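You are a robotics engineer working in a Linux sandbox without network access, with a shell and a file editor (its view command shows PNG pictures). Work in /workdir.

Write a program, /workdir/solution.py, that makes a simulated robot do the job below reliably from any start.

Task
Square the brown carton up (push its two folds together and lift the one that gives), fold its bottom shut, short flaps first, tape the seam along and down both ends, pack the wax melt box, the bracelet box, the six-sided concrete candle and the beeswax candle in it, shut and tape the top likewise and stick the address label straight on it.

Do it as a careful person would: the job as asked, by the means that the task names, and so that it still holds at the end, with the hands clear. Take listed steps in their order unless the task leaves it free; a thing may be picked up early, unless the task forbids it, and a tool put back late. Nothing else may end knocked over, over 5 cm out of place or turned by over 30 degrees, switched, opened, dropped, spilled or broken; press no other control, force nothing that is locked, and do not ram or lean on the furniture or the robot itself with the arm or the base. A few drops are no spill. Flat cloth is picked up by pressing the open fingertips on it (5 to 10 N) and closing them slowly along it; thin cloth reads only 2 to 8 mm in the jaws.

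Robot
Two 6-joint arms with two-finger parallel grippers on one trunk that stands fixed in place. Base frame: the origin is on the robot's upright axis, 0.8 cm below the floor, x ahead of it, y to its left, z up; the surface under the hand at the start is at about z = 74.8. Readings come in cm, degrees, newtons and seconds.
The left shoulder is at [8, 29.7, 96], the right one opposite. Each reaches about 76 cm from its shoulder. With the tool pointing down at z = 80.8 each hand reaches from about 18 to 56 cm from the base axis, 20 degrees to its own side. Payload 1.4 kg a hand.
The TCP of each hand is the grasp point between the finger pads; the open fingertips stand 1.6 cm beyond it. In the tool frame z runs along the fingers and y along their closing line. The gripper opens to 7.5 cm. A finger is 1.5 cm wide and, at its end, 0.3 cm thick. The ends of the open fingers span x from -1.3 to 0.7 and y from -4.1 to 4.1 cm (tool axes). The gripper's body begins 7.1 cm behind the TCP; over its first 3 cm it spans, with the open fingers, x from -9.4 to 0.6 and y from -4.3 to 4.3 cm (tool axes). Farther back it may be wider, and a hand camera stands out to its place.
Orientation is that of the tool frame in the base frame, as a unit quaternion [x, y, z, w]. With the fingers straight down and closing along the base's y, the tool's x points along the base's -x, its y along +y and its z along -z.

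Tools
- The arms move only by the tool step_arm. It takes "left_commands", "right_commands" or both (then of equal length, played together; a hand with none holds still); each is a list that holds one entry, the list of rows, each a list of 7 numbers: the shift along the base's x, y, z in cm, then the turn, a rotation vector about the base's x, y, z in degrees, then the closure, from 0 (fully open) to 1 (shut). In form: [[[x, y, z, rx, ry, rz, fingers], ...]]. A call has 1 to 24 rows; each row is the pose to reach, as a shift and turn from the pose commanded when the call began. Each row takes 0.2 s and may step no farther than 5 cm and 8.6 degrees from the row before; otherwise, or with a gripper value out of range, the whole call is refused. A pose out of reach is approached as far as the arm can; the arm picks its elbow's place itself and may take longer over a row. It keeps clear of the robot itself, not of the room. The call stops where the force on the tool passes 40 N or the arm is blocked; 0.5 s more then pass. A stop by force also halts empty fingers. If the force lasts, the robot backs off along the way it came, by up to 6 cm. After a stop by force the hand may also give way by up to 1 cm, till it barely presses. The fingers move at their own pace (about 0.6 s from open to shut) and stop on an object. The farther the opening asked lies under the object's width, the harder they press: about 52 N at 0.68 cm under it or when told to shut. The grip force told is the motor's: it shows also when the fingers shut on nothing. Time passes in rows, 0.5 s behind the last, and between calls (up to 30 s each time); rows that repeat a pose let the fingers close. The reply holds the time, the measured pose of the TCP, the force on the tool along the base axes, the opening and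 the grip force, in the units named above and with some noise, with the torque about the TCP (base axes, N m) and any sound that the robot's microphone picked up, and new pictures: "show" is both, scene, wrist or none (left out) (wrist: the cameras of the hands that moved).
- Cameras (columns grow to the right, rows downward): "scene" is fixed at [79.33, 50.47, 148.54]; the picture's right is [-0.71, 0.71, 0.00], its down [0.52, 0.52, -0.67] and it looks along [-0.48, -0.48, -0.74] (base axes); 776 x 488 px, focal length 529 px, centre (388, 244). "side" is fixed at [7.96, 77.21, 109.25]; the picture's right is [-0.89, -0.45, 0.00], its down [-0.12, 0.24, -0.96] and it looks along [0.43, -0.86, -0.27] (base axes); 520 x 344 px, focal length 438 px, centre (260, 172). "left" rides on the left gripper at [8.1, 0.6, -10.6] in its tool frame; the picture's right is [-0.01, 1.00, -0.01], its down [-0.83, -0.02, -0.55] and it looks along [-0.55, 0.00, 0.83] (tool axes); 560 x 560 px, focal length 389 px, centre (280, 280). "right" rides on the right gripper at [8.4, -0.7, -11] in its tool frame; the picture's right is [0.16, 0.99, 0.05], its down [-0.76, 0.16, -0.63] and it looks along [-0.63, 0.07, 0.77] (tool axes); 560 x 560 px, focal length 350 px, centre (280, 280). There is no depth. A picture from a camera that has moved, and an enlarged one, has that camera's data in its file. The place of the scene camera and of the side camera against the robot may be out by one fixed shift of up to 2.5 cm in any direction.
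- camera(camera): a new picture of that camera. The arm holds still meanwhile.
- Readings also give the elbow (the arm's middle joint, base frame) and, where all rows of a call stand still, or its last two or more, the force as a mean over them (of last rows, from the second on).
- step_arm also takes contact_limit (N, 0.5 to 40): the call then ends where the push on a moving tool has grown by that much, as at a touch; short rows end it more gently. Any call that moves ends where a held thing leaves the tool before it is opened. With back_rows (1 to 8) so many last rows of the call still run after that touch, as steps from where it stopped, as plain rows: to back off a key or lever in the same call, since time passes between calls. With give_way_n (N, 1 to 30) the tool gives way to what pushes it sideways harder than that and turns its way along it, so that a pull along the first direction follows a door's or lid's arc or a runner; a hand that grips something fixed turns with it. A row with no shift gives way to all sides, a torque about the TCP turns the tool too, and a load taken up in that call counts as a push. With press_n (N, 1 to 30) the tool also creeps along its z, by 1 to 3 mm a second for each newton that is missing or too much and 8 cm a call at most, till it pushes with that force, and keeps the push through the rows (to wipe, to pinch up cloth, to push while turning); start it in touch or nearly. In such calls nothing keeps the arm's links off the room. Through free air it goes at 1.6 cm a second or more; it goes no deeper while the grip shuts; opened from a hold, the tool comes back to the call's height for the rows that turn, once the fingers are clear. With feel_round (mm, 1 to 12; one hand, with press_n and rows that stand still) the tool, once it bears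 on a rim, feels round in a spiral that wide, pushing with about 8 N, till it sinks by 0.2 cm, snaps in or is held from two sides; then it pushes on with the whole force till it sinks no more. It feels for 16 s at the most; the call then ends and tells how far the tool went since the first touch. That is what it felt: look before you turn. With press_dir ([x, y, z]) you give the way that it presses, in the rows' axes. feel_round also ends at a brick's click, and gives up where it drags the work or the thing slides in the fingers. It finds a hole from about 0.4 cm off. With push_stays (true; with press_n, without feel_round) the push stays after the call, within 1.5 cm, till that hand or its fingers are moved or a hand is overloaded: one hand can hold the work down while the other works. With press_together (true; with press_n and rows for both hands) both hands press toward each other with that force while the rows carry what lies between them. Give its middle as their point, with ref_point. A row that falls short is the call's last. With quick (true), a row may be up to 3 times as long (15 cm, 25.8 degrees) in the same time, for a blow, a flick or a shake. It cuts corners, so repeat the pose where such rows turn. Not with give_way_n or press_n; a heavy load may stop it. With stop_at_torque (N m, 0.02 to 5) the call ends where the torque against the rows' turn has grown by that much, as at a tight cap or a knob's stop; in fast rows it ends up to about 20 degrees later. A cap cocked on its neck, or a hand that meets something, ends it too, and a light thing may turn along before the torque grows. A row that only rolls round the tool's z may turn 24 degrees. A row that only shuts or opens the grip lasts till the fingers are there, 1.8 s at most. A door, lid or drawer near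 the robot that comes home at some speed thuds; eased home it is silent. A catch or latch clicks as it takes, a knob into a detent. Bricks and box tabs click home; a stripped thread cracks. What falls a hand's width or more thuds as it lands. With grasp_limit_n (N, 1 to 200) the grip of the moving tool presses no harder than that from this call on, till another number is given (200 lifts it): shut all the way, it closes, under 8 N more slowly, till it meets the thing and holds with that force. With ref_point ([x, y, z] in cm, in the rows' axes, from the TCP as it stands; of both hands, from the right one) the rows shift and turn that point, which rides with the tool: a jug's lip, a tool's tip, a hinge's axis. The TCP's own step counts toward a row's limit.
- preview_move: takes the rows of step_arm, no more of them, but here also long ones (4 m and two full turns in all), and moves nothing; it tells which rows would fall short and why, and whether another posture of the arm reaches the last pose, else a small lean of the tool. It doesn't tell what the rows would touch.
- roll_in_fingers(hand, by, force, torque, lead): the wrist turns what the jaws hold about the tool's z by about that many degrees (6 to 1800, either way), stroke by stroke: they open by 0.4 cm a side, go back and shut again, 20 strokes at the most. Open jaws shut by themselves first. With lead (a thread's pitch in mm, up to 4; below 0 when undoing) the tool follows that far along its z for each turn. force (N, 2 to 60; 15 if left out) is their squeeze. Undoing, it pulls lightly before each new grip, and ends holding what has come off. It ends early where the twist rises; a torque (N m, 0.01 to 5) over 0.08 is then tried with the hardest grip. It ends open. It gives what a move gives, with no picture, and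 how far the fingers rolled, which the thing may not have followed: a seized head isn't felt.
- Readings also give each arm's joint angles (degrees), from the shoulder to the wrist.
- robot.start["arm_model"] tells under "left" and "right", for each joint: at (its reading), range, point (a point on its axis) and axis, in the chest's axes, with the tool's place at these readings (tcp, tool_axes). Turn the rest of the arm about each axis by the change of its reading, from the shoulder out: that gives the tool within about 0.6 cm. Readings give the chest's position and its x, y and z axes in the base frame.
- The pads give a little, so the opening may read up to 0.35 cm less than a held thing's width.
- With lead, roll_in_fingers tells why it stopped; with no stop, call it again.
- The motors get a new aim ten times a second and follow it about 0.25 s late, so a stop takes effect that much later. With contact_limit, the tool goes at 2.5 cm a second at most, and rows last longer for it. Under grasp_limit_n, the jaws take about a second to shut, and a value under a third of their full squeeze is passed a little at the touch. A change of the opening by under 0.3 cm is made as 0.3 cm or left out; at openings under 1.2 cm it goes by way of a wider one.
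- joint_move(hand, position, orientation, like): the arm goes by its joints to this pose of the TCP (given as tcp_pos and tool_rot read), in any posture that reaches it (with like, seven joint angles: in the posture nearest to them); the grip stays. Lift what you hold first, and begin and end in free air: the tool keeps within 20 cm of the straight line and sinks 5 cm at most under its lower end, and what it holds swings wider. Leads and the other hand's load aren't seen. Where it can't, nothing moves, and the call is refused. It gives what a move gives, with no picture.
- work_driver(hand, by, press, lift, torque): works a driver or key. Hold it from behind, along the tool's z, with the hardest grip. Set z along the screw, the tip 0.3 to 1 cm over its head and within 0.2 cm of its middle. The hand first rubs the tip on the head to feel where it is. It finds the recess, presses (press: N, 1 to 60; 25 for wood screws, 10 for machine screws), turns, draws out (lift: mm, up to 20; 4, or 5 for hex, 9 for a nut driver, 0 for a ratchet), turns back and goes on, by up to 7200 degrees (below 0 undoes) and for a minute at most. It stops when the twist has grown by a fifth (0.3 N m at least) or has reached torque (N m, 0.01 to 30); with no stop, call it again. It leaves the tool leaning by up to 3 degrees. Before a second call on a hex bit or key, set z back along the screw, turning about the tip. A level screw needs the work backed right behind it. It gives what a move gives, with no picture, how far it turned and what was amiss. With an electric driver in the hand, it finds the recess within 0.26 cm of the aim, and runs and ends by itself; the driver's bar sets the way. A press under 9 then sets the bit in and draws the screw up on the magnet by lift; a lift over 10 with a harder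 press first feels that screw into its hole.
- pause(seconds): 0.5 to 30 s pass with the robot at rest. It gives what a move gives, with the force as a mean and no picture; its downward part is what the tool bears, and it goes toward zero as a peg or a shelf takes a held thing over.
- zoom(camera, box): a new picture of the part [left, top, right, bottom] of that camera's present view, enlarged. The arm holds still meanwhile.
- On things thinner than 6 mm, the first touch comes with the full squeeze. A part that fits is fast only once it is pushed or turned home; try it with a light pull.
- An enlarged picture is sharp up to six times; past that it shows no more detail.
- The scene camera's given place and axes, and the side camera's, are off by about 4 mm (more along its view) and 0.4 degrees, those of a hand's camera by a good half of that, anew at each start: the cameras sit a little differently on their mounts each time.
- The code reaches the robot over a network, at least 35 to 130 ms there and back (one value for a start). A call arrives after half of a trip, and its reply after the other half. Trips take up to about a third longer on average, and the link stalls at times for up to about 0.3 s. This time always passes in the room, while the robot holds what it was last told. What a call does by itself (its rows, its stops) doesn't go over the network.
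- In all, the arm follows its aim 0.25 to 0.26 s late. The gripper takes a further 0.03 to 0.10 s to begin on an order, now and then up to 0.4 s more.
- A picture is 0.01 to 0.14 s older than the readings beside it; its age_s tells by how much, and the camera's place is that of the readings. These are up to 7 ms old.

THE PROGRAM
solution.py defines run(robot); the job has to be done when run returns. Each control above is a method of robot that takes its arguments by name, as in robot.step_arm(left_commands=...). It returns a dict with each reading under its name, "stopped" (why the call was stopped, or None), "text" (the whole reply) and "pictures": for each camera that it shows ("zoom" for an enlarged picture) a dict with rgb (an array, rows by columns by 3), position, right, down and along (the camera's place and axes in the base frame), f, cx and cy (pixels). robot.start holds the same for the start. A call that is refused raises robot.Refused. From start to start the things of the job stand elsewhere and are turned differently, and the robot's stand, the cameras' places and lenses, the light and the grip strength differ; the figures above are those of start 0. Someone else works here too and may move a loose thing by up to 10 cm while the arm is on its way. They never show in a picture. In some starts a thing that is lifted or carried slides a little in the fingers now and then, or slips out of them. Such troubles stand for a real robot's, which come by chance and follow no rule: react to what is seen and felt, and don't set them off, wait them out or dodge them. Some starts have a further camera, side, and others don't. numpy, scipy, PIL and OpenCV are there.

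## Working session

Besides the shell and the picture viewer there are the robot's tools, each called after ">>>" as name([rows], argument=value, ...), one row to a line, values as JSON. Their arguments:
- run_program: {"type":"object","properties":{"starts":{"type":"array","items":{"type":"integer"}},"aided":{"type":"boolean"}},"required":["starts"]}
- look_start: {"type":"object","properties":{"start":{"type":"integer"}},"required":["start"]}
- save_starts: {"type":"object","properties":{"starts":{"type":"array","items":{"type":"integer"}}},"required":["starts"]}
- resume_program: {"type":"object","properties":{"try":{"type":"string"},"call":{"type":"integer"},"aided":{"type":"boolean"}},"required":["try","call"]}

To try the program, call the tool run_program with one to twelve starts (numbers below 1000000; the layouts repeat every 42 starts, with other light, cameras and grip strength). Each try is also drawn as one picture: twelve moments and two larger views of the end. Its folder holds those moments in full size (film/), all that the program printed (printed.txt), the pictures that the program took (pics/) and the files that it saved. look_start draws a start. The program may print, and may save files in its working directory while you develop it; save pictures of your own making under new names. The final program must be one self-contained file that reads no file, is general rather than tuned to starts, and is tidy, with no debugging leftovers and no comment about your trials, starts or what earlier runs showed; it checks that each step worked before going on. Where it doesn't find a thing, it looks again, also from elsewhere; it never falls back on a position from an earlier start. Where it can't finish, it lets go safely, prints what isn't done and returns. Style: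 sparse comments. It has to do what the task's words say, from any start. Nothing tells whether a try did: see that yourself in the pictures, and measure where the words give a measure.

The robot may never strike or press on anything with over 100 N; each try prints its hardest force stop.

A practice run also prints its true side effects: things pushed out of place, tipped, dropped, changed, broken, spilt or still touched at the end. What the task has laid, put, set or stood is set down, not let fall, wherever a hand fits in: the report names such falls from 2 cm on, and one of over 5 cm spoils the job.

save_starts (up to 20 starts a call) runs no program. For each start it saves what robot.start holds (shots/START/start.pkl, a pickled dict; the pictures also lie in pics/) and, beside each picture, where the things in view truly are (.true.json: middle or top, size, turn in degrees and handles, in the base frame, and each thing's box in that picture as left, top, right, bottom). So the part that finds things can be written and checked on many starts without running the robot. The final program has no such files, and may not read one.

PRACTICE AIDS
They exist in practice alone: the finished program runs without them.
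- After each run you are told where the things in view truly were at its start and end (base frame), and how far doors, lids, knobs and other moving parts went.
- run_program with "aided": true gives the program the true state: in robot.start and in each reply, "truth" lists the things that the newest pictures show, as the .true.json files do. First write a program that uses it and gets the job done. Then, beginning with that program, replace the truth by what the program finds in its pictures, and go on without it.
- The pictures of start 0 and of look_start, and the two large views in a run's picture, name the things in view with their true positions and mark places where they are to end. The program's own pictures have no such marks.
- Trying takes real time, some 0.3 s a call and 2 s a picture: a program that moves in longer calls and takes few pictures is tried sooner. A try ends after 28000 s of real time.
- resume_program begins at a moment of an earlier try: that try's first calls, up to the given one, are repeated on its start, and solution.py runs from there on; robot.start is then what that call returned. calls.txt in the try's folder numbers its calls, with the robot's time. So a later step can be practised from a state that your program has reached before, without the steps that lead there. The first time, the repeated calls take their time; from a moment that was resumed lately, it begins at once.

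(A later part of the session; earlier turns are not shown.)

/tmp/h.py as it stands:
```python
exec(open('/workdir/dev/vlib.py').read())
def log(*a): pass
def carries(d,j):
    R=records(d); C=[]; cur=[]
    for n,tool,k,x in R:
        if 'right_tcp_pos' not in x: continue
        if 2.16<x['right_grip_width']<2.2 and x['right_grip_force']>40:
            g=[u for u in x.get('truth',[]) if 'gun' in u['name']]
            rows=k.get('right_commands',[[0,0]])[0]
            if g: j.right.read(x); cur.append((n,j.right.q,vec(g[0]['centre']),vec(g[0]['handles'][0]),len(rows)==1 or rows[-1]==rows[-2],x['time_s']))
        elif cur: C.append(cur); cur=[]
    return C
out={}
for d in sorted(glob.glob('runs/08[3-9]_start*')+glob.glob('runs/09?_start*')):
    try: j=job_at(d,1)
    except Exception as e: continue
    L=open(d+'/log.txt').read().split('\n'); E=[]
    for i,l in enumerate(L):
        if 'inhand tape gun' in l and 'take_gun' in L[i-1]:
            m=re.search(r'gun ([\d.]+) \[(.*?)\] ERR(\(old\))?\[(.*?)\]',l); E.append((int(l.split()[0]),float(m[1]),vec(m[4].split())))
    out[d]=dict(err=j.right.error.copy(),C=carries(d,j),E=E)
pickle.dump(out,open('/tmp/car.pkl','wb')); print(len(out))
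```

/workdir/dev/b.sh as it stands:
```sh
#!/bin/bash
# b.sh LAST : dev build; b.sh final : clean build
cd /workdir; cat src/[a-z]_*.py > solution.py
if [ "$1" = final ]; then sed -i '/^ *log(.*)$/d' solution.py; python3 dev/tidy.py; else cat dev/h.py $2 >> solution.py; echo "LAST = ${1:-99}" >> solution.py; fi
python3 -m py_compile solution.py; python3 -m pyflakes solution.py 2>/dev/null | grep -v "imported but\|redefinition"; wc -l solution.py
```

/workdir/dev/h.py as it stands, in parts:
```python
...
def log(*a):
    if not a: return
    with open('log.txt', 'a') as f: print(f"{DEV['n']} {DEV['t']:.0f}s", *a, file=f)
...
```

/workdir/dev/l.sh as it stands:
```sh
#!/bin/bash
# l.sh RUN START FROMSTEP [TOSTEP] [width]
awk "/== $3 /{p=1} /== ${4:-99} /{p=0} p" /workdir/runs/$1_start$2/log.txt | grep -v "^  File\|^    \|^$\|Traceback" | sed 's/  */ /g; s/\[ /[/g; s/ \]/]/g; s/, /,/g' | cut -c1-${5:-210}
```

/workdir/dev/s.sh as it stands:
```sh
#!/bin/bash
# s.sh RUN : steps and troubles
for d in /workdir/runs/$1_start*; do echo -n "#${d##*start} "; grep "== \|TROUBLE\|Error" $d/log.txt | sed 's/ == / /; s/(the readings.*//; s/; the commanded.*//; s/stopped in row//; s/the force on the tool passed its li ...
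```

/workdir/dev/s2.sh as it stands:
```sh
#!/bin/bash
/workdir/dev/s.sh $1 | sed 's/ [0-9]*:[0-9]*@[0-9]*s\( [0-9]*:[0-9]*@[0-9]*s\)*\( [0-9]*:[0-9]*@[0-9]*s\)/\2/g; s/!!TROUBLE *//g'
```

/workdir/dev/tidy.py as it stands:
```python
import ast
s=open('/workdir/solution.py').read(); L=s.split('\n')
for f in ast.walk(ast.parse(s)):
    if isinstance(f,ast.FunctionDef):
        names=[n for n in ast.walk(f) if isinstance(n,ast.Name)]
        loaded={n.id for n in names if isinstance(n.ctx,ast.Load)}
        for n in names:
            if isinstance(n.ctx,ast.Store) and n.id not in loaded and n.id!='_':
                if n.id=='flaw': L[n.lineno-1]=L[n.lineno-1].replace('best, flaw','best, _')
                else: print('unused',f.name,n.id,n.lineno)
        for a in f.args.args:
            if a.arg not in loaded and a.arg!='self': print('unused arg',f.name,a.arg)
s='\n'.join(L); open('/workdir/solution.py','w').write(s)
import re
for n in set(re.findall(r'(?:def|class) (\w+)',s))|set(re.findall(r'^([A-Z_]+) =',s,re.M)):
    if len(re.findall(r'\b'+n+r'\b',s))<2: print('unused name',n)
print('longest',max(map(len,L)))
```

```bash
cd /workdir; ls runs/095_start164/pics/*.png | sed 's/.*\///' | awk -F_ '$1>480' | tr '\n' ' '; cat dev/ends.py
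```

```text
481_left.png 483_left.png 485_right.png 486_zoom.png 495_left.png 497_right.png 498_zoom.png 508_left.png 510_right.png 511_zoom.png 524_left.png 526_right.png 527_zoom.png 533_left.png 534_zoom.png 542_right.png 543_zoom.png 545_right.png 546_zoom.png 548_right.png 550_right.png 553_right.png 554_zoom.png 556_right.png 560_right.png 561_zoom.png 564_right.png 565_zoom.png 566_right.png 603_right.png 604_zoom.png 610_left.png 612_right.png 613_zoom.png 616_right.png 617_zoom.png 619_right.png 621_right.png 624_right.png 625_zoom.png 627_right.png 631_right.png 632_zoom.png 636_right.png 637_zoom.png 638_right.png 674_right.png 675_zoom.png 681_left.png 683_right.png 684_zoom.png 687_right.png 688_zoom.png 690_right.png 692_right.png 695_right.png 696_zoom.png 698_right.png 702_right.png 703_zoom.png 706_right.png 707_zoom.png 708_right.png 744_right.png 745_zoom.png 752_left.png 754_right.png 755_zoom.png 758_right.png 759_zoom.png 761_right.png 763_right.png 766_right.png 767_zoom.png 769_right.png 773_right.png 774_zoom.png 777_right.png 778_zoom.png 779_right.png 815_right.png 816_zoom.png 822_left.png 824_right.png 825_zoom.png 828_right.png 829_zoom.png 831_right.png 833_right.png 837_right.png 838_zoom.png 840_right.png 844_right.png 845_zoom.png 848_right.png 849_zoom.png 850_right.png 886_right.png 887_zoom.png 893_left.png 895_right.png 896_zoom.png 900_right.png 901_zoom.png 903_right.png 905_right.png 908_right.png 909_zoom.png 911_right.png 915_right.png 916_zoom.png 919_right.png 920_zoom.png 921_right.png 957_right.png 958_zoom.png """ends.py RUN START... : the program's pictures after each tape pass, and at the end (final builds)"""
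import sys,glob,re,cv2,numpy as np
def bright(im):
    g=np.log(.5)/np.log(np.clip(im.mean()/255,.1,.5)); return (255*(im/255.)**g).astype(np.uint8)
rows=[];H=230
for s in sys.argv[2:]:
    d=f'/workdir/runs/{sys.argv[1]}_start{s}'; C=[l.split()[-1] for l in open(d+'/calls.txt') if re.match(r'\d+ ',l)]
    P=sorted(glob.glob(d+'/pics/*.png')+glob.glob(d+'/pics/*.jpg')); P=[p for p in P if not p.split('/')[-1].startswith('000')]
    idx=[i for i,c in enumerate(C) if c in('camera','zoom')]
    t=''.join({'step_arm':'s','camera':'c','zoom':'z'}.get(c,'o') for c in C); passes=[m for m in re.finditer(r's{31,}cz[so]+c[so]+cz',t)]
    print(s,len(P),len(idx),'tape passes at',[m.start() for m in passes])
    ends=[m.end() for m in passes]; ends=[e for e,f in zip(ends,ends[1:]+[9999]) if f-e>150]
    row=[]
    for e in ends[:2]:
        k=idx.index(e-1)
        for p in P[k-2:k+1]:
            im=cv2.imread(p); h,w=im.shape[:2]; r=int(h*(.36 if w==h else .45)); im=cv2.resize(bright(im[h//2-r-(30 if w==h else 0):h//2+r-(30 if w==h else 0),w//2-r:w//2+r]),(H,H),interpolation=cv2.INTER_AREA); row.append(im)
    row+=[np.zeros((H,H,3),np.uint8)]*(6-len(row)); row=np.hstack(row); cv2.putText(row,'#'+s,(3,16),0,.55,(0,255,255),2); rows.append(row)
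cv2.imwrite('/tmp/o.png',np.vstack(rows))
```

```bash
cd /workdir; python3 - <<'E'
import cv2,numpy as np
d='runs/095_start164/pics/'
def bright(im):
    g=np.log(.5)/np.log(np.clip(im.mean()/255,.1,.5)); return (255*(im/255.)**g).astype(np.uint8)
N=['565_zoom','566_right','610_left','612_right','613_zoom','681_left','683_right','684_zoom']
ims=[cv2.resize(bright(cv2.imread(d+n+'.png')),(450,450)) for n in N]
cv2.imwrite('/tmp/o.png',np.vstack([np.hstack(ims[:4]),np.hstack(ims[4:])]))
E
dev/b.sh 14
```

```text
2533 solution.py
```

View /tmp/o.png

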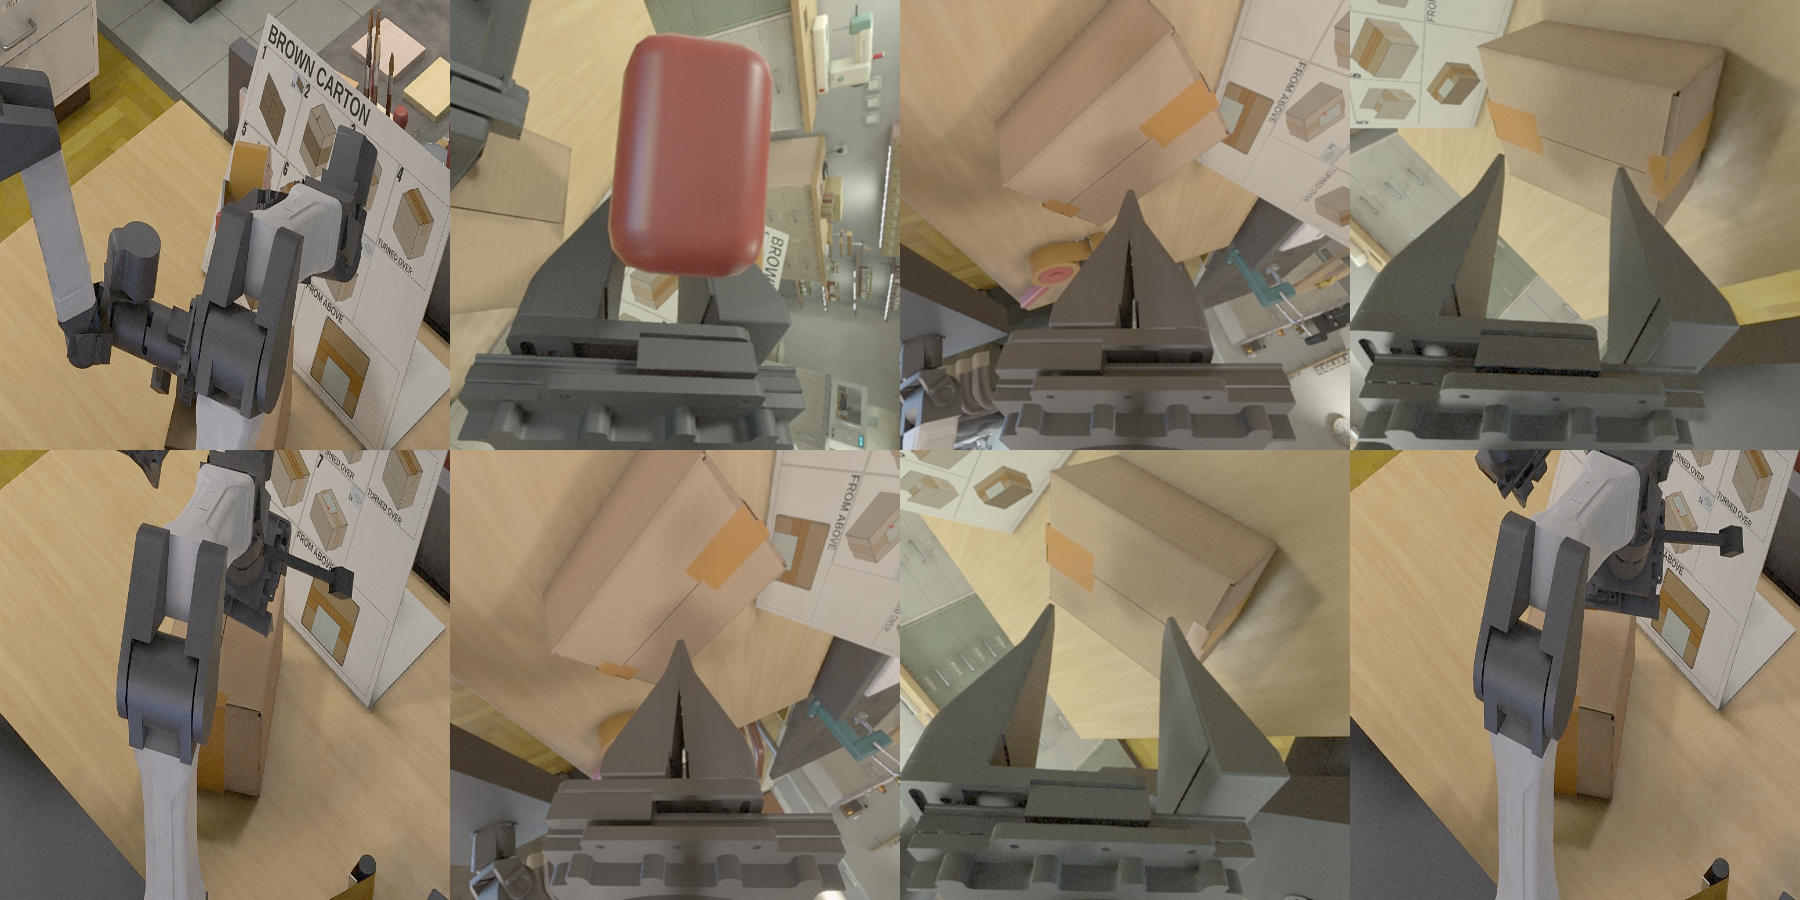

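>>> run_program(starts=[164], aided=true)

```text
start 164: the program ran to its end; ended at 1236 s after 638 calls; force stops 0; side effects: none; picture: runs/096_start164/film.png
truly, at the start (base frame, cm): brown carton middle [34.7, 10.5, 74.2], turned -54.0 degrees; wax melt box middle [55.1, 21.5, 75.4], turned 33.0 degrees; brown carton inside top [30.9, 7.8, 81.9], turned -54.0 degrees; bracelet box middle [44.2, 42.7, 75.6], turned -75.0 degrees; six-sided concrete candle middle [32.8, 30.0, 76.1], turned -148.0 degrees; beeswax candle middle [28.0, 38.3, 77.6], turned -32.0 degrees; address label middle [37.7, -48.0, 81.6], turned -85.0 degrees; brown carton front bottom flap middle [27.3, 5.2, 74.2], turned to 0.0 degrees (shut 90.0, open 0.0); brown carton left bottom flap middle [25.9, 7.8, 74.9], turned to 0.0 degrees (shut 90.0, open 0.0); brown carton back bottom flap middle [36.1, -7.0, 75.1], turned to 0.0 degrees (shut 90.0, open 0.0); brown carton right bottom flap middle [38.2, -9.2, 74.5], turned to -0.0 degrees (shut 90.0, open 0.0); brown carton left top flap middle [40.0, 18.1, 74.9], turned to 0.0 degrees (shut 90.0, open 0.0); brown carton left wall middle [33.0, 13.0, 74.9], turned to 2.0 degrees (shut 90.0, open 0.0); brown carton back wall middle [43.5, -1.6, 75.1], turned to 178.0 degrees (shut 90.0, open 0.0); brown carton front top flap middle [42.1, 15.9, 74.2], turned to 0.0 degrees (shut 90.0, open 0.0); brown carton back top flap middle [50.9, 3.7, 75.1], turned to 0.0 degrees (shut 90.0, open 0.0)
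truly, at the end (base frame, cm): brown carton middle [43.6, 5.8, 79.5], turned 32.0 degrees; wax melt box middle [53.1, 2.1, 76.1], turned 32.0 degrees; brown carton inside top [47.7, -0.7, 74.8], turned 32.0 degrees; bracelet box middle [53.1, 2.6, 79.0], turned 32.0 degrees; six-sided concrete candle middle [42.5, -5.8, 76.8], turned -178.0 degrees; beeswax candle middle [45.9, -0.1, 78.1], turned -6.0 degrees; address label middle [37.7, -48.0, 81.6], turned -85.0 degrees; brown carton back top flap middle [50.2, -3.6, 84.8], turned to 90.3 degrees (shut 90.0, open 0.0); brown carton front top flap middle [45.6, 2.6, 84.8], turned to 90.3 degrees (shut 90.0, open 0.0); brown carton left top flap middle [42.0, -4.1, 84.5], turned to 90.0 degrees (shut 90.0, open 0.0); brown carton back wall middle [52.3, -6.9, 79.5], turned to 92.2 degrees (shut 90.0, open 0.0); brown carton right top flap middle [53.8, 3.0, 84.5], turned to 90.0 degrees (shut 90.0, open 0.0); brown carton left wall middle [38.9, -6.3, 79.5], turned to 87.8 degrees (shut 90.0, open 0.0); brown carton left bottom flap middle [42.0, -4.1, 74.6], turned to 89.7 degrees (shut 90.0, open 0.0); brown carton back bottom flap middle [50.2, -3.6, 74.2], turned to 90.0 degrees (shut 90.0, open 0.0); brown carton right wall middle [56.9, 5.2, 79.5], turned to 87.8 degrees (shut 90.0, open 0.0)
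truly, parts that move: brown carton front bottom flap turns from 90 (shut) to 0 (open) degrees: 0 at the start, -1.5 to 90.4 on the way, 90 at the end; brown carton left bottom flap turns from 90 (shut) to 0 (open) degrees: 0 at the start, 0 to 148 on the way, 89.7 at the end; brown carton back bottom flap turns from 90 (shut) to 0 (open) degrees: 0 at the start, -13.1 to 90.6 on the way, 90 at the end; brown carton right bottom flap turns from 90 (shut) to 0 (open) degrees: -0 at the start, -0 to 160.7 on the way, 89.8 at the end; brown carton left top flap turns from 90 (shut) to 0 (open) degrees: 0 at the start, -116.1 to 101.3 on the way, 90 at the end; brown carton left wall turns from 90 (shut) to 0 (open) degrees: 2 at the start, 2 to 129.9 on the way, 87.8 at the end; brown carton back wall turns from 90 (shut) to 0 (open) degrees: 178 at the start, 50.1 to 178 on the way, 92.2 at the end; brown carton front top flap turns from 90 (shut) to 0 (open) degrees: 0 at the start, -1.5 to 90.3 on the way, 90.3 at the end
cpu 116 s, 347 MB
```

```bash
cd /workdir; dev/s2.sh 096; dev/l.sh 096 164 13 15 190 | grep -v "^[0-9]* [0-9]*s   roll:" | head -120
```

```text
#164 14:505@1000s [545 1075s the tape did not run off in one piece] 
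482 965s == 13 take_gun
483 967s look:852 R[37. -36.3 88.3] F[5 3 0] w0.00 m8 C[43.5,5.8,79.5] y32 t90 w88/92 B90,-,90,90 T90,90,90,90 
485 967s see tape gun 0.63 [28.08 -37.64 76.84 42.59 0. 0. 1.] ERR(old)[-0.4 -0.2 -0.1] -0
486 973s pick:1236 R[25.6 -42.4 80.5] F[-1 0 4] w4.96 m7 C[43.5,5.8,79.5] y32 t90 w88/92 B90,-,-,90 T90,90,90,90 
487 973s see tape gun 0.6 [28.19 -37.48 76.84 42.46 0. 0. 1.] ERR[-0.3 -0.1 -0.1] -1
487 973s see tape gun 0.59 [28.14 -37.58 76.84 42.45 0. 0. 1.] ERR[-0.4 -0.2 -0.1] -1
488 976s pick:1242 R[25.6 -42.4 75.] F[-1 -1 3] w4.96 m8 C[43.5,5.8,79.5] y32 t90 w88/92 B90,-,-,90 T90,90,90,90 
488 976s down -0.04704429850025349
489 976s see tape gun 0.29 [28.29 -37.27 76.84 43.58 0. 0. 1.] ERR[-0.2 0.1 -0.1] 1
490 978s pick:1248 R[25.6 -42.4 80.8] F[1 0 -4] w4.96 m12 C[43.5,5.8,79.5] y32 t90 w88/92 B90,-,-,90 T90,90,90,90 
491 980s look:852 R[28.9 -45.2 88.5] F[-2 1 -3] w4.96 m10 C[43.5,5.8,79.5] y32 t90 w88/92 B90,-,90,90 T90,90,90,90 
493 980s see tape gun 0.7 [28.24 -37.45 76.84 42.88 0. 0. 1.] ERR(old)[-0.3 -0. -0.1] -0
494 984s pick:1236 R[25.7 -42.3 80.5] F[0 1 2] w4.96 m11 C[43.5,5.8,79.5] y32 t90 w88/92 B90,-,-,90 T90,90,90,90 
495 984s see tape gun 0.66 [28.26 -37.46 76.84 42.6 0. 0. 1.] ERR[-0.2 -0.1 -0.1] -0
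496 987s pick:1242 R[25.7 -42.3 74.9] F[0 -1 3] w4.96 m8 C[43.5,5.8,79.5] y32 t90 w88/92 B90,-,-,90 T90,90,90,90 
496 987s down -0.05959441634561813
497 988s take:1205 R[25.7 -42.3 74.9] F[0 -4 4] w2.18 m8 C[43.5,5.8,79.5] y32 t90 w88/92 B90,-,-,90 T90,90,90,90 
498 990s pick:1248 R[25.8 -42.5 80.7] F[1 0 -8] w2.18 m12 C[43.5,5.8,79.5] y32 t90 w88/92 B90,-,-,90 T90,90,90,90 
500 990s inhand tape gun 0.55 [0.2 0. 0. -0. 4. -0.4] ERR[-0.1 0. -0.4] -43
502 998s take_gun:1915 R[48.1 1.4 102.4] F[1 -1 -3] w2.18 m14 C[43.5,5.8,79.5] y32 t90 w88/92 B90,-,-,90 T90,90,90,90 
504 998s inhand tape gun 0.54 [0. -0. 0.2 0.1 -1.2 -0.2] ERR[0.1 0.1 0.2] -31
505 1000s == 14 tape
506 1000s seam 0.67 [0.19 0.17 0.]
507 1002s roll:1942 R[48. 1.7 102.5] F[-10 -2 -4] w2.18 m23 C[43.5,5.8,79.5] y32 t90 w88/92 B90,-,-,90 T90,90,90,90 
507 1002s roller [14.7 -0.4 3.3] 37 true [14.9 -0.5 3.3] 37 0 90 f [2 2 -1] [0. 0.4 0.]
508 1003s roll:1942 R[48.7 4.7 100.4] F[-11 -4 -6] w2.18 m30 C[43.5,5.8,79.5] y32 t90 w88/92 B90,-,-,90 T90,90,90,90 
508 1003s roller [14.5 0.8 -0.5] 44 true [14.7 0.6 -0.5] 44 -5 91 f [3 1 -3] [0. -0. 0.]
509 1005s roll:1942 R[50.9 6.1 98.7] F[-10 -5 -4] w2.18 m22 C[43.5,5.8,79.5] y32 t90 w88/92 B90,-,-,90 T90,90,90,90 
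509 1005s roller [14.3 0.2 -3.7] 53 true [14.5 -0.2 -3.8] 53 -11 91 f [2 1 -4] [0. -0.1 0.]
510 1006s run_tape:1954 L[47.5 -3.5 84.1] F[-6 3 25] w0.00 m22 C[43.5,5.8,79.5] y32 t90 w88/92 B90,-,-,90 T90,90,90,90 
511 1008s roll:1942 R[50.5 5.8 98.4] F[-6 0 -5] w2.18 m17 C[43.5,5.8,79.5] y32 t90 w88/92 B90,-,-,90 T90,90,90,90 rip
511 1008s roller [12. 0.5 -4.9] 59 true [12.8 0.2 -4.6] 58 -10 92 f [-5 0 -2] [-0.4 -0.2 0.]
512 1010s roll:1942 R[50.3 4.9 99.] F[7 4 -8] w2.18 m20 C[43.5,5.8,79.5] y32 t90 w88/92 B90,-,-,90 T90,90,90,90 rip
512 1010s roller [11.5 -0.4 -4.1] 58 true [12.6 0.2 -4.] 56 -6 94 f [-8 0 3] [-0.8 0.1 0.]
513 1011s roll:1942 R[49.4 4.1 100.6] F[6 5 -7] w2.20 m26 C[43.5,5.8,79.5] y32 t90 w88/92 B90,-,-,90 T90,90,90,90 rip
513 1011s roller [11.3 -0.3 -2.3] 56 true [12.7 0.5 -2.] 53 -2 94 f [-8 0 2] [-0.8 0.4 0.]
513 1011s stretch [True] ripriprip
514 1013s roll:1942 R[47.7 3.1 103.] F[3 2 -3] w2.20 m28 C[43.5,5.8,79.5] y32 t90 w88/92 B90,-,-,90 T90,90,90,90 rip
514 1013s roller [10.3 1.3 0.4] 54 true [11.1 1.7 0.6] 52 6 97 f [-5 -1 -1] [-0.8 -0.8 0.]
515 1014s roll:1942 R[47. 0.9 103.4] F[-2 1 -3] w2.20 m26 gap2.6 C[43.5,5.8,79.5] y32 t90 w88/92 B90,-,-,90 T90,90,90,90 
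515 1014s roller [9. 0.4 0.9] 53 true [9.7 0.9 1.1] 50 10 98 f [-2 -1 -2] [-0.8 -1.4 0.]
516 1016s roll:1942 R[45.7 -1.1 102.8] F[7 2 1] w2.18 m25 gap1.1 C[43.5,5.8,79.5] y32 t90 w88/92 B90,-,-,90 T90,90,90,90 
516 1016s roller [7.6 -0.2 0.8] 50 true [8.3 0.5 1.1] 48 12 98 f [-2 -2 -3] [-0.8 -1.6 0.]
517 1018s roll:1942 R[44. -1.8 101.9] F[8 2 4] w2.18 m27 gap-0.3 C[43.5,5.8,79.5] y32 t90 w88/92 B90,-,-,90 T90,90,90,90 
517 1018s roller [6.7 -0. 0.5] 47 true [7.7 0.9 1.1] 44 11 97 f [-3 -2 -5] [-0.8 -1.2 -0.4]
518 1019s roll:1942 R[44.1 -1.7 101.8] F[1 0 5] w2.18 m27 gap-0.2 C[43.5,5.8,79.5] y32 t90 w88/92 B90,-,-,90 T90,90,90,90 
518 1019s roller [7. -0. 0.5] 46 true [7.8 0.9 1.] 44 11 97 f [0 -1 -6] [-0.8 -1.1 -0.3]
519 1021s run_tape:1959 L[47.3 -2.5 86.6] F[4 -3 -5] w0.00 m20 gap0.3 C[43.6,5.8,79.5] y32 t90 w88/92 B90,-,90,- T90,90,90,90 
520 1024s run_tape:1960 L[44.4 3.4 84.9] F[0 0 15] w0.00 m20 gap2.0 C[43.5,5.8,79.5] y32 t90 w88/- B90,-,90,- T90,90,90,90 
521 1026s roll:1942 R[41. -3.3 101.6] F[6 1 5] w2.18 m26 gap1.8 C[43.5,5.8,79.5] y32 t90 w88/- B90,-,90,- T90,90,90,90 
521 1026s roller [3.8 0.2 0.4] 46 true [4.7 1.1 1.] 43 11 97 f [-4 -1 -6] [-0.8 -1. -0.4]
522 1028s roll:1942 R[37.7 -5.2 101.4] F[5 1 5] w2.18 m26 gap-0.4 C[43.5,5.8,79.5] y32 t90 w88/- B90,-,90,- T90,90,90,90 snap
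522 1028s roller [0.2 0.6 0.4] 45 true [1.3 1.4 1.1] 42 11 98 f [-4 -2 -6] [-0.8 -1.1 -0.4]
523 1031s roll:1942 R[33.8 -7.9 100.8] F[6 1 5] w2.18 m24 gap0.1 C[43.5,5.8,79.5] y32 t90 w88/- B90,-,90,- T90,90,90,90 
523 1031s roller [-3.6 0.4 0.4] 41 true [-2.6 1.2 1.] 39 10 97 f [-4 -2 -6] [-0.8 -1.1 -0.4]
524 1033s roll:1942 R[29.6 -10.2 99.6] F[0 3 5] w2.20 m21 gap2.7 C[43.5,5.8,79.5] y32 t90 w88/- B90,-,90,- T90,90,90,90 
524 1033s roller [-7.2 0.6 0.4] 36 true [-6.1 1.5 1.1] 33 9 96 f [-3 -1 -6] [-0.8 -1. -0.4]
525 1036s roll:1942 R[26.1 -12.4 98.5] F[3 0 3] w2.20 m14 C[43.5,5.8,79.5] y32 t90 w88/- B90,-,90,- T90,90,90,90 
525 1036s roller [-10.2 0.4 0.4] 32 true [-9.1 1.3 1.1] 28 8 95 f [-8 -4 -4] [-0.8 -0.7 -0.4]
526 1037s roll:1942 R[25.9 -12.3 98.5] F[3 -3 1] w2.20 m14 C[43.5,5.8,79.5] y32 t90 w88/- B90,-,90,- T90,90,90,90 
526 1037s roller [-10.2 0.5 0.5] 31 true [-9.4 1.5 0.9] 29 8 95 f [-1 -1 -6] [-0.8 -0.5 -0.3]
526 1037s stretch [True,False] snap
527 1041s run_tape:1962 L[44.1 4.6 84.2] F[-4 2 25] w0.00 m22 C[43.5,5.8,79.5] y32 t90 w88/- B90,-,90,- T90,90,90,90 
528 1042s roll:1942 R[25.1 -13.2 98.3] F[4 0 2] w2.20 m13 C[43.5,5.8,79.5] y32 t90 w88/- B90,-,90,- T90,90,90,90 rip
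528 1042s roller [-11.2 -0.2 0.6] 30 true [-10.4 0.8 0.8] 28 7 93 f [-4 -1 -3] [-0.8 -0.3 -0.3]
529 1044s roll:1942 R[23.3 -14.2 97.5] F[2 0 -4] w2.18 m11 C[43.5,5.8,79.5] y32 t90 w88/- B90,-,90,- T90,90,90,90 
529 1044s roller [-13.9 -0.2 -1.] 33 true [-13.4 0.8 -1.2] 33 6 93 f [0 0 0] [-0.8 -0.1 -0.3]
530 1045s roll:1942 R[23.4 -14.2 96.5] F[1 0 -2] w2.18 m10 C[43.5,5.8,79.5] y32 t90 w88/- B90,-,90,- T90,90,90,90 
530 1045s roller [-13.3 -0.4 -1.3] 31 true [-13. 0.7 -1.6] 31 6 91 f [7 5 -5] [-0.8 0.2 -0.3]
531 1046s roll:1942 R[23.9 -13.7 96.2] F[-1 -5 -2] w2.18 m9 C[43.6,5.8,79.5] y32 t90 w88/- B90,-,90,- T90,90,90,90 rip
531 1046s roller [-12.1 -0.3 -0.9] 29 true [-12.1 0.7 -1.6] 29 5 90 f [12 5 -5] [-0.3 0.5 -0.3]
532 1048s roll:1942 R[23.8 -13.2 94.2] F[-5 -5 0] w2.18 m5 C[43.6,5.8,79.5] y32 t90 w88/- B90,-,90,- T90,90,90,90 rip
532 1048s roller [-12.1 0.1 -3.2] 29 true [-12.1 1. -4.] 31 5 91 f [17 6 -8] [-0.2 0.6 -0.3]
533 1049s roll:1942 R[23.9 -13.3 91.7] F[-3 -2 1] w2.18 m2 C[43.6,5.8,79.5] y32 t90 w88/- B90,-,90,- T90,90,90,90 rip,snap,rip
533 1049s roller [-12.1 -0.1 -5.6] 29 true [-12. 1.1 -6.4] 31 5 91 f [11 3 -4] [-0.3 0.7 -0.3]
533 1049s stretch [True,False,True] ripriprip,
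534 1052s roll:1942 R[26.3 -11.4 94.8] F[-6 -4 -9] w2.21 m14 C[43.6,5.8,79.5] y32 t90 w88/- B90,-,90,- T90,90,90,90 
534 1052s roller [-11.4 0.2 -5.] 40 true [-11.9 1.2 -6.1] 42 6 91 f [6 1 -1] [-0.3 0.7 -0.3]
535 1054s roll:1942 R[28.7 -9.8 97.] F[-14 -3 -4] w2.23 m21 gap2.0 C[43.6,5.8,79.5] y32 t90 w88/- B90,-,90,- T90,90,90,90 snap
535 1054s roller [-11.3 0.3 -4.9] 50 true [-12.3 1. -5.9] 53 7 93 f [8 2 -3] [-0.3 0.6 -0.3]
536 1056s roll:1942 R[30.3 -8.9 98.3] F[-12 -4 -4] w2.23 m26 gap0.9 C[43.6,5.8,79.5] y32 t90 w88/- B90,-,90,- T90,90,90,90 
536 1056s roller [-11.6 0.4 -4.7] 57 true [-12.4 0.9 -5.4] 59 9 93 f [7 2 -5] [-0.3 0.5 -0.3]
537 1057s roll:1942 R[25.7 -12. 96.6] F[6 0 -4] w2.20 m21 C[43.6,5.8,79.5] y32 t90 w88/- B90,-,90,- T90,90,90,90 
537 1057s roller [-15.9 -0. -5.7] 53 true [-16.2 0.9 -6.5] 54 7 92 f [1 2 0] [-0.3 0.6 -0.3]
538 1060s run_tape:1973 L[41.3 10.3 90.9] F[6 -4 1] w0.00 m42 C[43.6,5.8,79.5] y32 t90 w88/- B90,-,90,- T90,90,90,90 
540 1070s put:1280 R[26. -42.2 80.] F[0 -1 0] w2.18 m5 C[43.6,5.8,79.5] y32 t90 w88/- B-,-,90,- T90,90,90,90 
542 1070s inhand tape gun 0.58 [-0.1 0.1 -0. 0. 5.7 0.4] ERR[-0.6 0. 0.2] -41
543 1072s put:1282 R[26.1 -42. 75.2] F[-1 3 0] w2.18 m10 C[43.6,5.8,79.5] y32 t90 w88/- B90,-,90,- T90,90,90,90 
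544 1074s release:1216 R[26.6 -41.7 75.5] F[0 3 2] w4.98 m10 C[43.6,5.8,79.5] y32 t90 w88/- B90,-,90,- T90,90,90,90 
545 1075s put:1284 R[26.3 -42. 80.4] F[0 0 -4] w4.98 m12 C[43.6,5.8,79.5] y32 t90 w88/- B90,-,90,- T90,90,90,90 
545 1075s !!TROUBLE the tape did not run off in one piece
546 1077s withdraw:2381 R[26. -41.9 90.2] F[1 0 -3] w4.98 m11 C[43.6,5.8,79.5] y32 t90 w88/- B90,-,90,- T90,90,90,90 
547 1079s look:852 L[42.4 7.8 95.9] F[3 -1 -1] w0.00 m38 C[43.6,5.8,79.5] y32 t90 w88/92 B-,-,90,- T90,90,90,90 
549 1082s look:852 R[47.1 -12.2 97.6] F[-7 -3 -3] w4.98 m15 C[43.6,5.8,79.5] y32 t90 w88/92 B90,-,90,- T90,90,90,90 
551 1082s watch 0.56 [48. -0.6 73.9 32.4 92.6 90. 90. 90. 90. 90.] ERR[0. -0.1 0.1] 0 C[43.6,5.8,79.5] y32 t90 w88/92 B90,-,90,- T90,90,90,90
551 1082s strip 0.4279510461902882 [-0.21 2.22 0.] -0.2268040224403336
552 1084s look:852 L[42.2 8. 96.9] F[5 -4 0] w0.00 m37 C[43.6,5.8,79.5] y32 t90 w88/92 B90,-,90,- T90,90,90,90 
554 1086s look:852 R[47.2 -16. 98.5] F[0 0 -4] w4.98 m28 C[43.6,5.8,79.5] y32 t90 w88/92 B90,-,90,- T90,90,90,90 
556 1086s watch 0.56 [47.9 -0.5 73.9 32.8 92. 90.4 92.1 89.9 91.9 90.] ERR[-0. 0. 0.1] 1 C[43.6,5.8,79.5] y32 t90 w88/92 B90,-,90,- T90,90,90,90
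557 1089s lower_right_flap:1827 R[48.2 -7.5 88.8] F[-10 -2 -3] w0.00 m15 C[43.6,5.8,79.5] y32 t90 w88/92 B90,-,-,90 T90,90,90,90 
558 1092s lower_right_flap:1828 R[46.7 -5.8 84.6] F[-1 -5 24] w0.00 m21 C[43.6,5.8,79.5] y32 t90 w88/92 B90,-,90,90 T90,90,90,90 
559 1093s look:852 L[39.7 10.3 99.2] F[4 -3 1] w0.00 m32 C[43.6,5.8,79.5] y32 t90 w88/92 B90,-,90,90 T90,90,90,90 
561 1093s watch 0.56 [47.8 -0.4 73.9 32.5 92.3 90.9 92.5 90.6 94.3 90.] ERR[-0.1 0.1 0.1] 1 C[43.6,5.8,79.5] y32 t90 w88/92 B90,-,90,90 T90,90,90,90
562 1097s fold_left_flap:1836 L[40.5 8.5 90.8] F[5 -1 -1] w0.00 m14 C[43.6,5.8,79.5] y32 t90 w88/92 B90,-,90,90 T90,90,90,90 
563 1102s fold_left_flap:1838 L[47.1 -2.4 88.3] F[-4 3 3] w0.00 m18 gap1.0 C[43.6,5.8,79.5] y32 t90 w88/92 B90,-,90,90 T90,90,90,90 
564 1106s fold_left_flap:1841 L[47.7 -3.1 84.6] F[1 -1 15] w0.00 m24 gap1.3 C[43.6,5.8,79.5] y32 t90 w88/92 B90,-,90,90 T90,90,90,90 
565 1110s fold_left_flap:1842 R[48.2 -9.5 94.6] F[5 -1 1] w0.00 m16 C[43.6,5.8,79.5] y32 t90 w88/92 B90,-,90,90 T90,90,90,90 
566 1111s fold_left_flap:1843 L[47.4 -3.2 84.6] F[2 -3 20] w0.00 m21 C[43.6,5.8,79.5] y32 t90 w88/92 B90,-,90,90 T90,90,90,90 
567 1114s look:852 R[47.4 -9.2 97.8] F[6 4 3] w0.00 m21 C[43.6,5.8,79.5] y32 t90 w88/92 B90,-,90,90 T90,90,90,90 
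569 1114s watch 0.54 [48.1 -0.8 73.9 32.7 90.7 89.2 107.3 88.5 104. 90.] ERR[0.3 -0.2 0.1] 1 C[43.6,5.8,79.5] y32 t90 w88/92 B90,-,90,90 T90,90,90,90
570 1118s look:852 R[34.3 -30.3 90.9] F[4 3 -2] w0.00 m16 C[43.6,5.8,79.5] y32 t90 w88/92 B90,-,90,90 T90,90,90,90 
572 1118s see tape gun 0.65 [28.68 -37.33 76.84 41.63 0. 0. 1.] ERR(old)[-0.3 -0.1 -0.1] -0
573 1125s pick:1236 R[26.5 -42. 80.6] F[-2 2 2] w4.98 m10 C[43.6,5.8,79.5] y32 t90 w88/92 B90,-,-,90 T90,90,90,90 
574 1125s see tape gun 0.63 [28.73 -37.15 76.84 41.46 0. 0. 1.] ERR[-0.3 0.1 -0.1] -1
574 1125s see tape gun 0.61 [28.74 -37.33 76.84 42.12 0. 0. 1.] ERR[-0.3 -0.1 -0.1] 0
575 1128s pick:1242 R[26.5 -41.9 75.2] F[-1 0 3] w4.98 m8 C[43.6,5.8,79.5] y32 t90 w88/92 B90,-,-,90 T90,90,90,90 
575 1128s down 0.18815208721616727
576 1128s see tape gun 0.34 [28.94 -37.07 76.84 41.95 0. 0. 1.] ERR[-0.1 0.1 -0.1] -0
577 1130s pick:1248 R[26.5 -41.9 81.] F[1 2 -4] w4.98 m11 C[43.6,5.8,79.5] y32 t90 w88/92 B90,-,-,90 T90,90,90,90 
578 1132s look:852 R[25.9 -43.5 87.6] F[1 0 -4] w4.98 m12 C[43.6,5.8,79.5] y32 t90 w88/92 B90,-,90,90 T90,90,90,90 
```

```bash
cd /workdir; dev/l.sh 096 164 14 15 190 | grep "roller\|stretch\|snap\|inhand" | sed -n '28,80p' | cut -c1-130; echo; dev/l.sh 096 164 7 8 190 | grep "roller\|stretch" | cut -c1-130
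```

```text
533 1049s stretch [True,False,True] ripriprip,
534 1052s roller [-11.4 0.2 -5.] 40 true [-11.9 1.2 -6.1] 42 6 91 f [6 1 -1] [-0.3 0.7 -0.3]
535 1054s roll:1942 R[28.7 -9.8 97.] F[-14 -3 -4] w2.23 m21 gap2.0 C[43.6,5.8,79.5] y32 t90 w88/- B90,-,90,- T90,90,90,90 snap
535 1054s roller [-11.3 0.3 -4.9] 50 true [-12.3 1. -5.9] 53 7 93 f [8 2 -3] [-0.3 0.6 -0.3]
536 1056s roller [-11.6 0.4 -4.7] 57 true [-12.4 0.9 -5.4] 59 9 93 f [7 2 -5] [-0.3 0.5 -0.3]
537 1057s roller [-15.9 -0. -5.7] 53 true [-16.2 0.9 -6.5] 54 7 92 f [1 2 0] [-0.3 0.6 -0.3]
542 1070s inhand tape gun 0.58 [-0.1 0.1 -0. 0. 5.7 0.4] ERR[-0.6 0. 0.2] -41
587 1141s inhand tape gun 0.58 [0.1 0.1 0. -0.1 4.2 0.1] ERR[-0.1 -0. -0.3] -42
591 1150s inhand tape gun 0.56 [0.2 0.1 0.1 0.1 -0. 0.1] ERR[0.5 0.4 -0.] -33
593 1152s roller [14.5 0.6 3.1] 37 true [14.2 0. 3.1] 36 1 91 f [-1 -1 0] [0. -0.2 0.]
594 1153s roller [14.6 0.3 -0.4] 44 true [14.2 -0.2 -0.3] 44 -6 91 f [3 1 -3] [-0. -0.3 0.]
595 1155s roller [14.4 -0.1 -3.8] 53 true [13.9 -0.5 -3.7] 54 -12 91 f [1 1 -3] [-0. -0.1 0.]
597 1158s roller [12.5 0.2 -4.9] 58 true [12.8 -0.3 -4.4] 56 -12 91 f [-7 0 0] [-0.1 -0.2 0.]
598 1160s roller [12.1 -0.3 -3.8] 58 true [12.7 -0. -3.4] 56 -10 92 f [-8 0 2] [-0.2 0.2 0.]
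599 1161s roller [12. -0.2 -2.2] 56 true [12.4 0.3 -1.9] 54 -5 92 f [-8 0 2] [-0.3 0.4 0.]
599 1161s stretch [True] ripriprip
600 1163s roller [11.3 0.6 0.1] 53 true [11.9 0.7 0.6] 51 0 94 f [-7 0 1] [-0.3 -0.3 0.]
601 1164s roller [9.3 0.9 0.7] 53 true [9.4 0.8 1.] 52 6 96 f [-3 0 -2] [-0.3 -1.2 0.]
602 1166s roller [8.1 -0. 0.7] 50 true [8.2 0. 1.1] 49 9 96 f [-2 -2 -3] [-0.3 -1.6 0.]
603 1168s roller [7.3 0. 0.4] 47 true [7.7 0.2 1.1] 45 8 95 f [-4 -2 -5] [-0.3 -1.2 -0.4]
604 1169s roller [7.5 0. 0.4] 46 true [7.6 0.3 1.] 45 8 95 f [0 -1 -6] [-0.3 -1.1 -0.4]
607 1176s roller [4.2 0.5 0.3] 46 true [4.7 0.7 1.1] 43 8 95 f [-4 -2 -5] [-0.3 -1.1 -0.5]
608 1178s roller [0.8 0.6 0.3] 44 true [1.2 0.8 1.] 42 9 96 f [-4 -2 -6] [-0.3 -1.2 -0.5]
609 1181s roller [-3.2 0.5 0.4] 42 true [-2.8 0.7 1.] 39 8 95 f [-3 -2 -6] [-0.3 -1.2 -0.4]
610 1183s roller [-6.6 0.6 0.4] 36 true [-6.3 0.8 0.9] 34 7 95 f [-4 -2 -6] [-0.3 -1. -0.4]
611 1186s roller [-9.7 0.4 0.4] 32 true [-9.3 0.6 0.9] 29 6 94 f [-7 -3 -4] [-0.3 -0.8 -0.4]
612 1187s roller [-9.6 0.5 0.6] 31 true [-9.4 0.8 0.9] 29 6 93 f [0 -1 -7] [-0.3 -0.6 -0.2]
612 1187s stretch [True,True] ripripripriprip
614 1192s roller [-12.1 0.3 -0.6] 34 true [-12.3 0.4 -0.8] 34 5 94 f [1 0 -4] [-0.3 -0.6 -0.2]
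615 1194s roller [-13.8 -0.7 -1.7] 34 true [-14. -0.2 -2.1] 35 4 91 f [0 1 1] [-0.3 -0.1 -0.2]
616 1195s roller [-12.7 -0.3 -1.2] 30 true [-12.9 -0.1 -1.7] 31 3 90 f [1 2 0] [-0.3 0.2 -0.2]
617 1196s roller [-11.6 -0.3 -0.9] 29 true [-12. 0.1 -1.7] 30 3 89 f [8 2 -2] [0.2 0.5 -0.2]
618 1198s roller [-11.5 0. -3.2] 30 true [-11.9 0.4 -3.9] 31 3 90 f [10 2 -3] [0.2 0.6 -0.2]
619 1199s roll:1942 R[24.1 -13.4 91.7] F[-4 -2 0] w2.18 m2 C[43.6,5.8,79.5] y32 t90 w88/- B90,-,90,- T90,90,90,90 rip,snap,rip
619 1199s roller [-11.6 -0.1 -5.5] 29 true [-11.9 0.4 -6.1] 30 3 89 f [11 3 -4] [0.1 0.8 -0.2]
619 1199s stretch [True,True,True] ripriprip,
620 1202s roller [-11.1 0.2 -5.1] 40 true [-11.8 0.5 -5.8] 41 3 90 f [8 2 -2] [0.1 0.8 -0.2]
621 1204s roll:1942 R[28.8 -10. 97.] F[-11 -3 -8] w2.21 m22 gap2.0 C[43.6,5.8,79.5] y32 t90 w88/- B90,-,90,- T90,90,90,90 snap
621 1204s roller [-10.9 0.2 -4.8] 49 true [-12. 0.4 -5.6] 52 3 90 f [9 3 -5] [0.1 0.8 -0.2]
622 1206s roller [-11.2 0.3 -4.9] 57 true [-12.4 0.5 -5.4] 60 4 91 f [6 2 -4] [0.1 0.8 -0.2]
623 1208s roller [-15.5 0.4 -5.6] 53 true [-16. 0.6 -6.2] 54 4 91 f [0 1 0] [0.1 0.7 -0.2]
629 1223s inhand tape gun 0.57 [-0.1 0. 0.1 -0. 5.1 0.9] ERR[-0.4 0.1 -0.1] -40

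225 446s roller [14.6 -0.4 3.1] 37 true [14.1 -1.1 2.6] 37 -2 89 f [2 2 -1] [0. 0.4 0.]
226 448s roller [14.4 0.9 -0.8] 45 true [13.8 0.1 -1.2] 45 -8 90 f [2 0 -2] [0. 0. 0.]
227 450s roller [14.2 0.3 -3.8] 53 true [13.6 -0.4 -4.2] 54 -13 90 f [2 1 -3] [0. -0.1 0.]
229 453s roller [12.3 0.3 -4.6] 58 true [12.4 -0.3 -4.6] 57 -14 91 f [-5 1 -2] [-0.2 -0.1 0.]
230 455s roller [11.8 -0.3 -3.3] 58 true [12.2 -0.6 -3.3] 56 -13 91 f [-5 2 -2] [-0.5 0.2 0.]
231 456s roller [11.7 -0.3 -1.8] 55 true [11.8 -0.4 -1.9] 54 -10 90 f [-7 2 0] [-0.6 0.6 0.]
231 456s stretch [True] riprip
232 458s roller [11. 0.8 0.5] 53 true [11. 0.3 0.4] 52 -3 93 f [-5 0 -1] [-0.6 -0.3 0.]
233 459s roller [10.4 0.2 1.2] 50 true [10.3 -0.1 1.] 49 1 93 f [-5 0 -1] [-0.6 -0.8 0.]
234 461s roller [8.1 0. 1.1] 49 true [7.9 -0.2 1.] 48 5 94 f [-1 0 -4] [-0.6 -1.2 0.]
235 463s roller [7.3 0.1 0.8] 46 true [7.4 -0. 1.1] 44 5 94 f [-4 -2 -6] [-0.6 -1.1 -0.1]
236 464s roller [7.6 0.1 0.9] 45 true [7.4 -0.1 0.9] 44 5 94 f [-1 -1 -6] [-0.6 -1. -0.]
239 472s roller [4.2 0.4 0.7] 45 true [4.2 -0.1 0.9] 44 5 94 f [-4 -1 -6] [-0.6 -0.9 -0.1]
240 474s roller [0.6 0.8 0.8] 44 true [0.7 0.3 1.] 42 6 94 f [-4 -2 -6] [-0.6 -1.1 -0.1]
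241 476s roller [-3.2 0.4 0.8] 41 true [-3.1 0. 1.] 39 5 94 f [-5 -2 -6] [-0.6 -1.1 -0.1]
242 479s roller [-6.5 0.4 0.8] 36 true [-6.3 0.1 1.] 34 4 93 f [-5 -2 -5] [-0.6 -0.8 -0.]
243 481s roller [-9.8 0.4 0.9] 31 true [-9.6 0.1 0.9] 29 3 93 f [-4 -1 -6] [-0.6 -0.5 -0.]
244 482s roller [-9.7 0.6 1.] 31 true [-9.5 0. 0.9] 29 2 92 f [0 0 -7] [-0.6 -0.3 0.1]
244 482s stretch [True,True] ripripripriprip
246 488s roller [-10.8 -0. 1.1] 30 true [-10.6 0.5 1.] 28 2 91 f [-4 -1 -4] [-0.6 -0.2 0.1]
247 489s roller [-13.6 0.2 -0.4] 33 true [-13.8 0.5 -1.] 33 1 91 f [0 1 -1] [-0.6 -0.1 0.1]
248 490s roller [-13. -0.3 -0.8] 31 true [-13.3 0.5 -1.5] 31 1 90 f [2 2 -1] [-0.6 0.2 0.1]
249 492s roller [-12. -0.2 -0.6] 29 true [-12.5 0.4 -1.5] 29 1 89 f [8 3 -3] [-0.2 0.4 0.1]
250 494s roller [-12. 0.1 -2.8] 29 true [-12.5 0.6 -3.9] 30 0 88 f [12 4 -5] [-0.2 0.5 0.1]
251 495s roller [-12.1 -0.1 -5.2] 29 true [-12.5 0.8 -6.2] 30 1 88 f [11 4 -5] [-0.2 0.7 0.1]
251 495s stretch [True,True,True] ripriprip
252 498s roller [-11.4 0.4 -4.6] 40 true [-12.5 0.9 -5.9] 42 1 90 f [7 1 -1] [-0.2 0.6 0.1]
253 500s roller [-11.1 0.2 -4.5] 49 true [-12.7 0.9 -5.8] 52 -1 89 f [6 1 -2] [-0.2 0.7 0.1]
254 502s roller [-11.4 0.2 -4.5] 57 true [-12.9 0.9 -5.5] 59 -1 90 f [5 1 -3] [-0.2 0.7 0.1]
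255 503s roller [-15.9 0.3 -5.3] 53 true [-17.1 1.6 -6.4] 55 0 90 f [0 1 1] [-0.2 0.6 0.1]
```

```bash
cd /workdir; cat dev/lane.py; cat dev/roll.py | head -40; grep -n "def play" -A14 src/f_goods.py; grep -n "def seen_from_base" -B2 -A12 src/f_goods.py
```

```text
import re,glob,sys,numpy as np
A={0:[],1:[]}
np.set_printoptions(precision=1,suppress=True,linewidth=200)
for d in sorted(sum((glob.glob(f'/workdir/runs/{r}_start*') for r in sys.argv[1:]),[])):
    rows=[];k=0
    for l in open(d+'/log.txt'):
        if '== 9 ' in l: k=1
        if ' roller ' in l:
            n=[float(a) for a in re.findall(r'-?\d+\.?\d*',l.split('roller')[1])]
            if n[0]>13.5 and n[2]>2: rows=[]
            rows.append(n)
            if len(rows)==19 and abs(n[5])<5: A[k].append(np.array(rows))
for k in A:
    a=np.array(A[k]); print(k,len(a))
    print(' true',a[:,3:,5].mean(0)); print(' sd  ',a[:,3:,5].std(0)); print(' read',a[:,3:,1].mean(0)); print(' sd  ',a[:,3:,1].std(0)); e=a[:,3:,5]-a[:,3:,1]; print(' diff',e.mean(0)); print(' sd  ',e.std(0))
import re,glob,sys,numpy as np
for d in sorted(sum((glob.glob(f'/workdir/runs/{r}_start*') for r in sys.argv[1:]),[])):
    rows=[]
    for l in open(d+'/log.txt'):
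        if ' roller ' in l:
            n=[float(a) for a in re.findall(r'-?\d+\.?\d*',l.split('roller')[1])]; rows.append(n)
        if ' stretch ' in l and len(rows)>20:
            r=np.array(rows); rows=[]
            ok='False' not in l
            print(d[-11:].replace('_start','#'),l.split()[0],'ok ' if ok else 'BAD','y',' '.join('%.1f'%a for a in r[3:17,5]),'|yaw',' '.join('%d'%a for a in r[[3,6,9,11,12,13,15],8]),'|roll',' '.join('%d'%(a-90) for a in r[[3,9,11,13],9]),'|z',' '.join('%.1f'%a for a in r[6:10,6]),'x9 %.1f'%r[9,4])
58:    def play(self, site, paths, speed=1., **options):
59-        self.rig.move({arm: self.orders(arm, site, aims) for arm, aims in paths.items()}, speed, **options)
60-
61-    def settle(self, arm, site, aim, tolerance=.2):
62-        """Makes up for the arm's lag, and returns the site as it then has to be ordered."""
63-        wanted, site = seen_from_base(site, aim).point, site[:4].copy()
64-        for _ in range(3):
65-            lag = wanted - arm.point(aim.by)
66-            if norm(lag) < tolerance:
67-                break
68-            site[:3] += .8 * np.clip(lag, -1, 1)
69-            self.play(site, {arm: [aim]})
70-        return site
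71-
72-    def short_of(self, arm, site, aim):
12-
13-
14:def seen_from_base(site, aim):
15-    """An aim that is given at a site (x, y, z and yaw), or at many sites."""
16-    S = spin(site[..., 3])
17-    return aim._replace(point=site[..., :3] + dot(S, aim.point[..., None, :]), R=S @ aim.R, force=S @ aim.force)
18-
19-
20-def postures(arm, sites, aims):
21-    aims = [seen_from_base(sites, aim) for aim in aims]
22-    return np.stack([arm.joints(aim.point, aim.R, aim.by) for aim in aims], -2)
23-
24-
25-def above(aim, height, back=0.):
26-    return aim._replace(point=aim.point + height * Z - back * aim.R[..., 2], force=ZERO)
```

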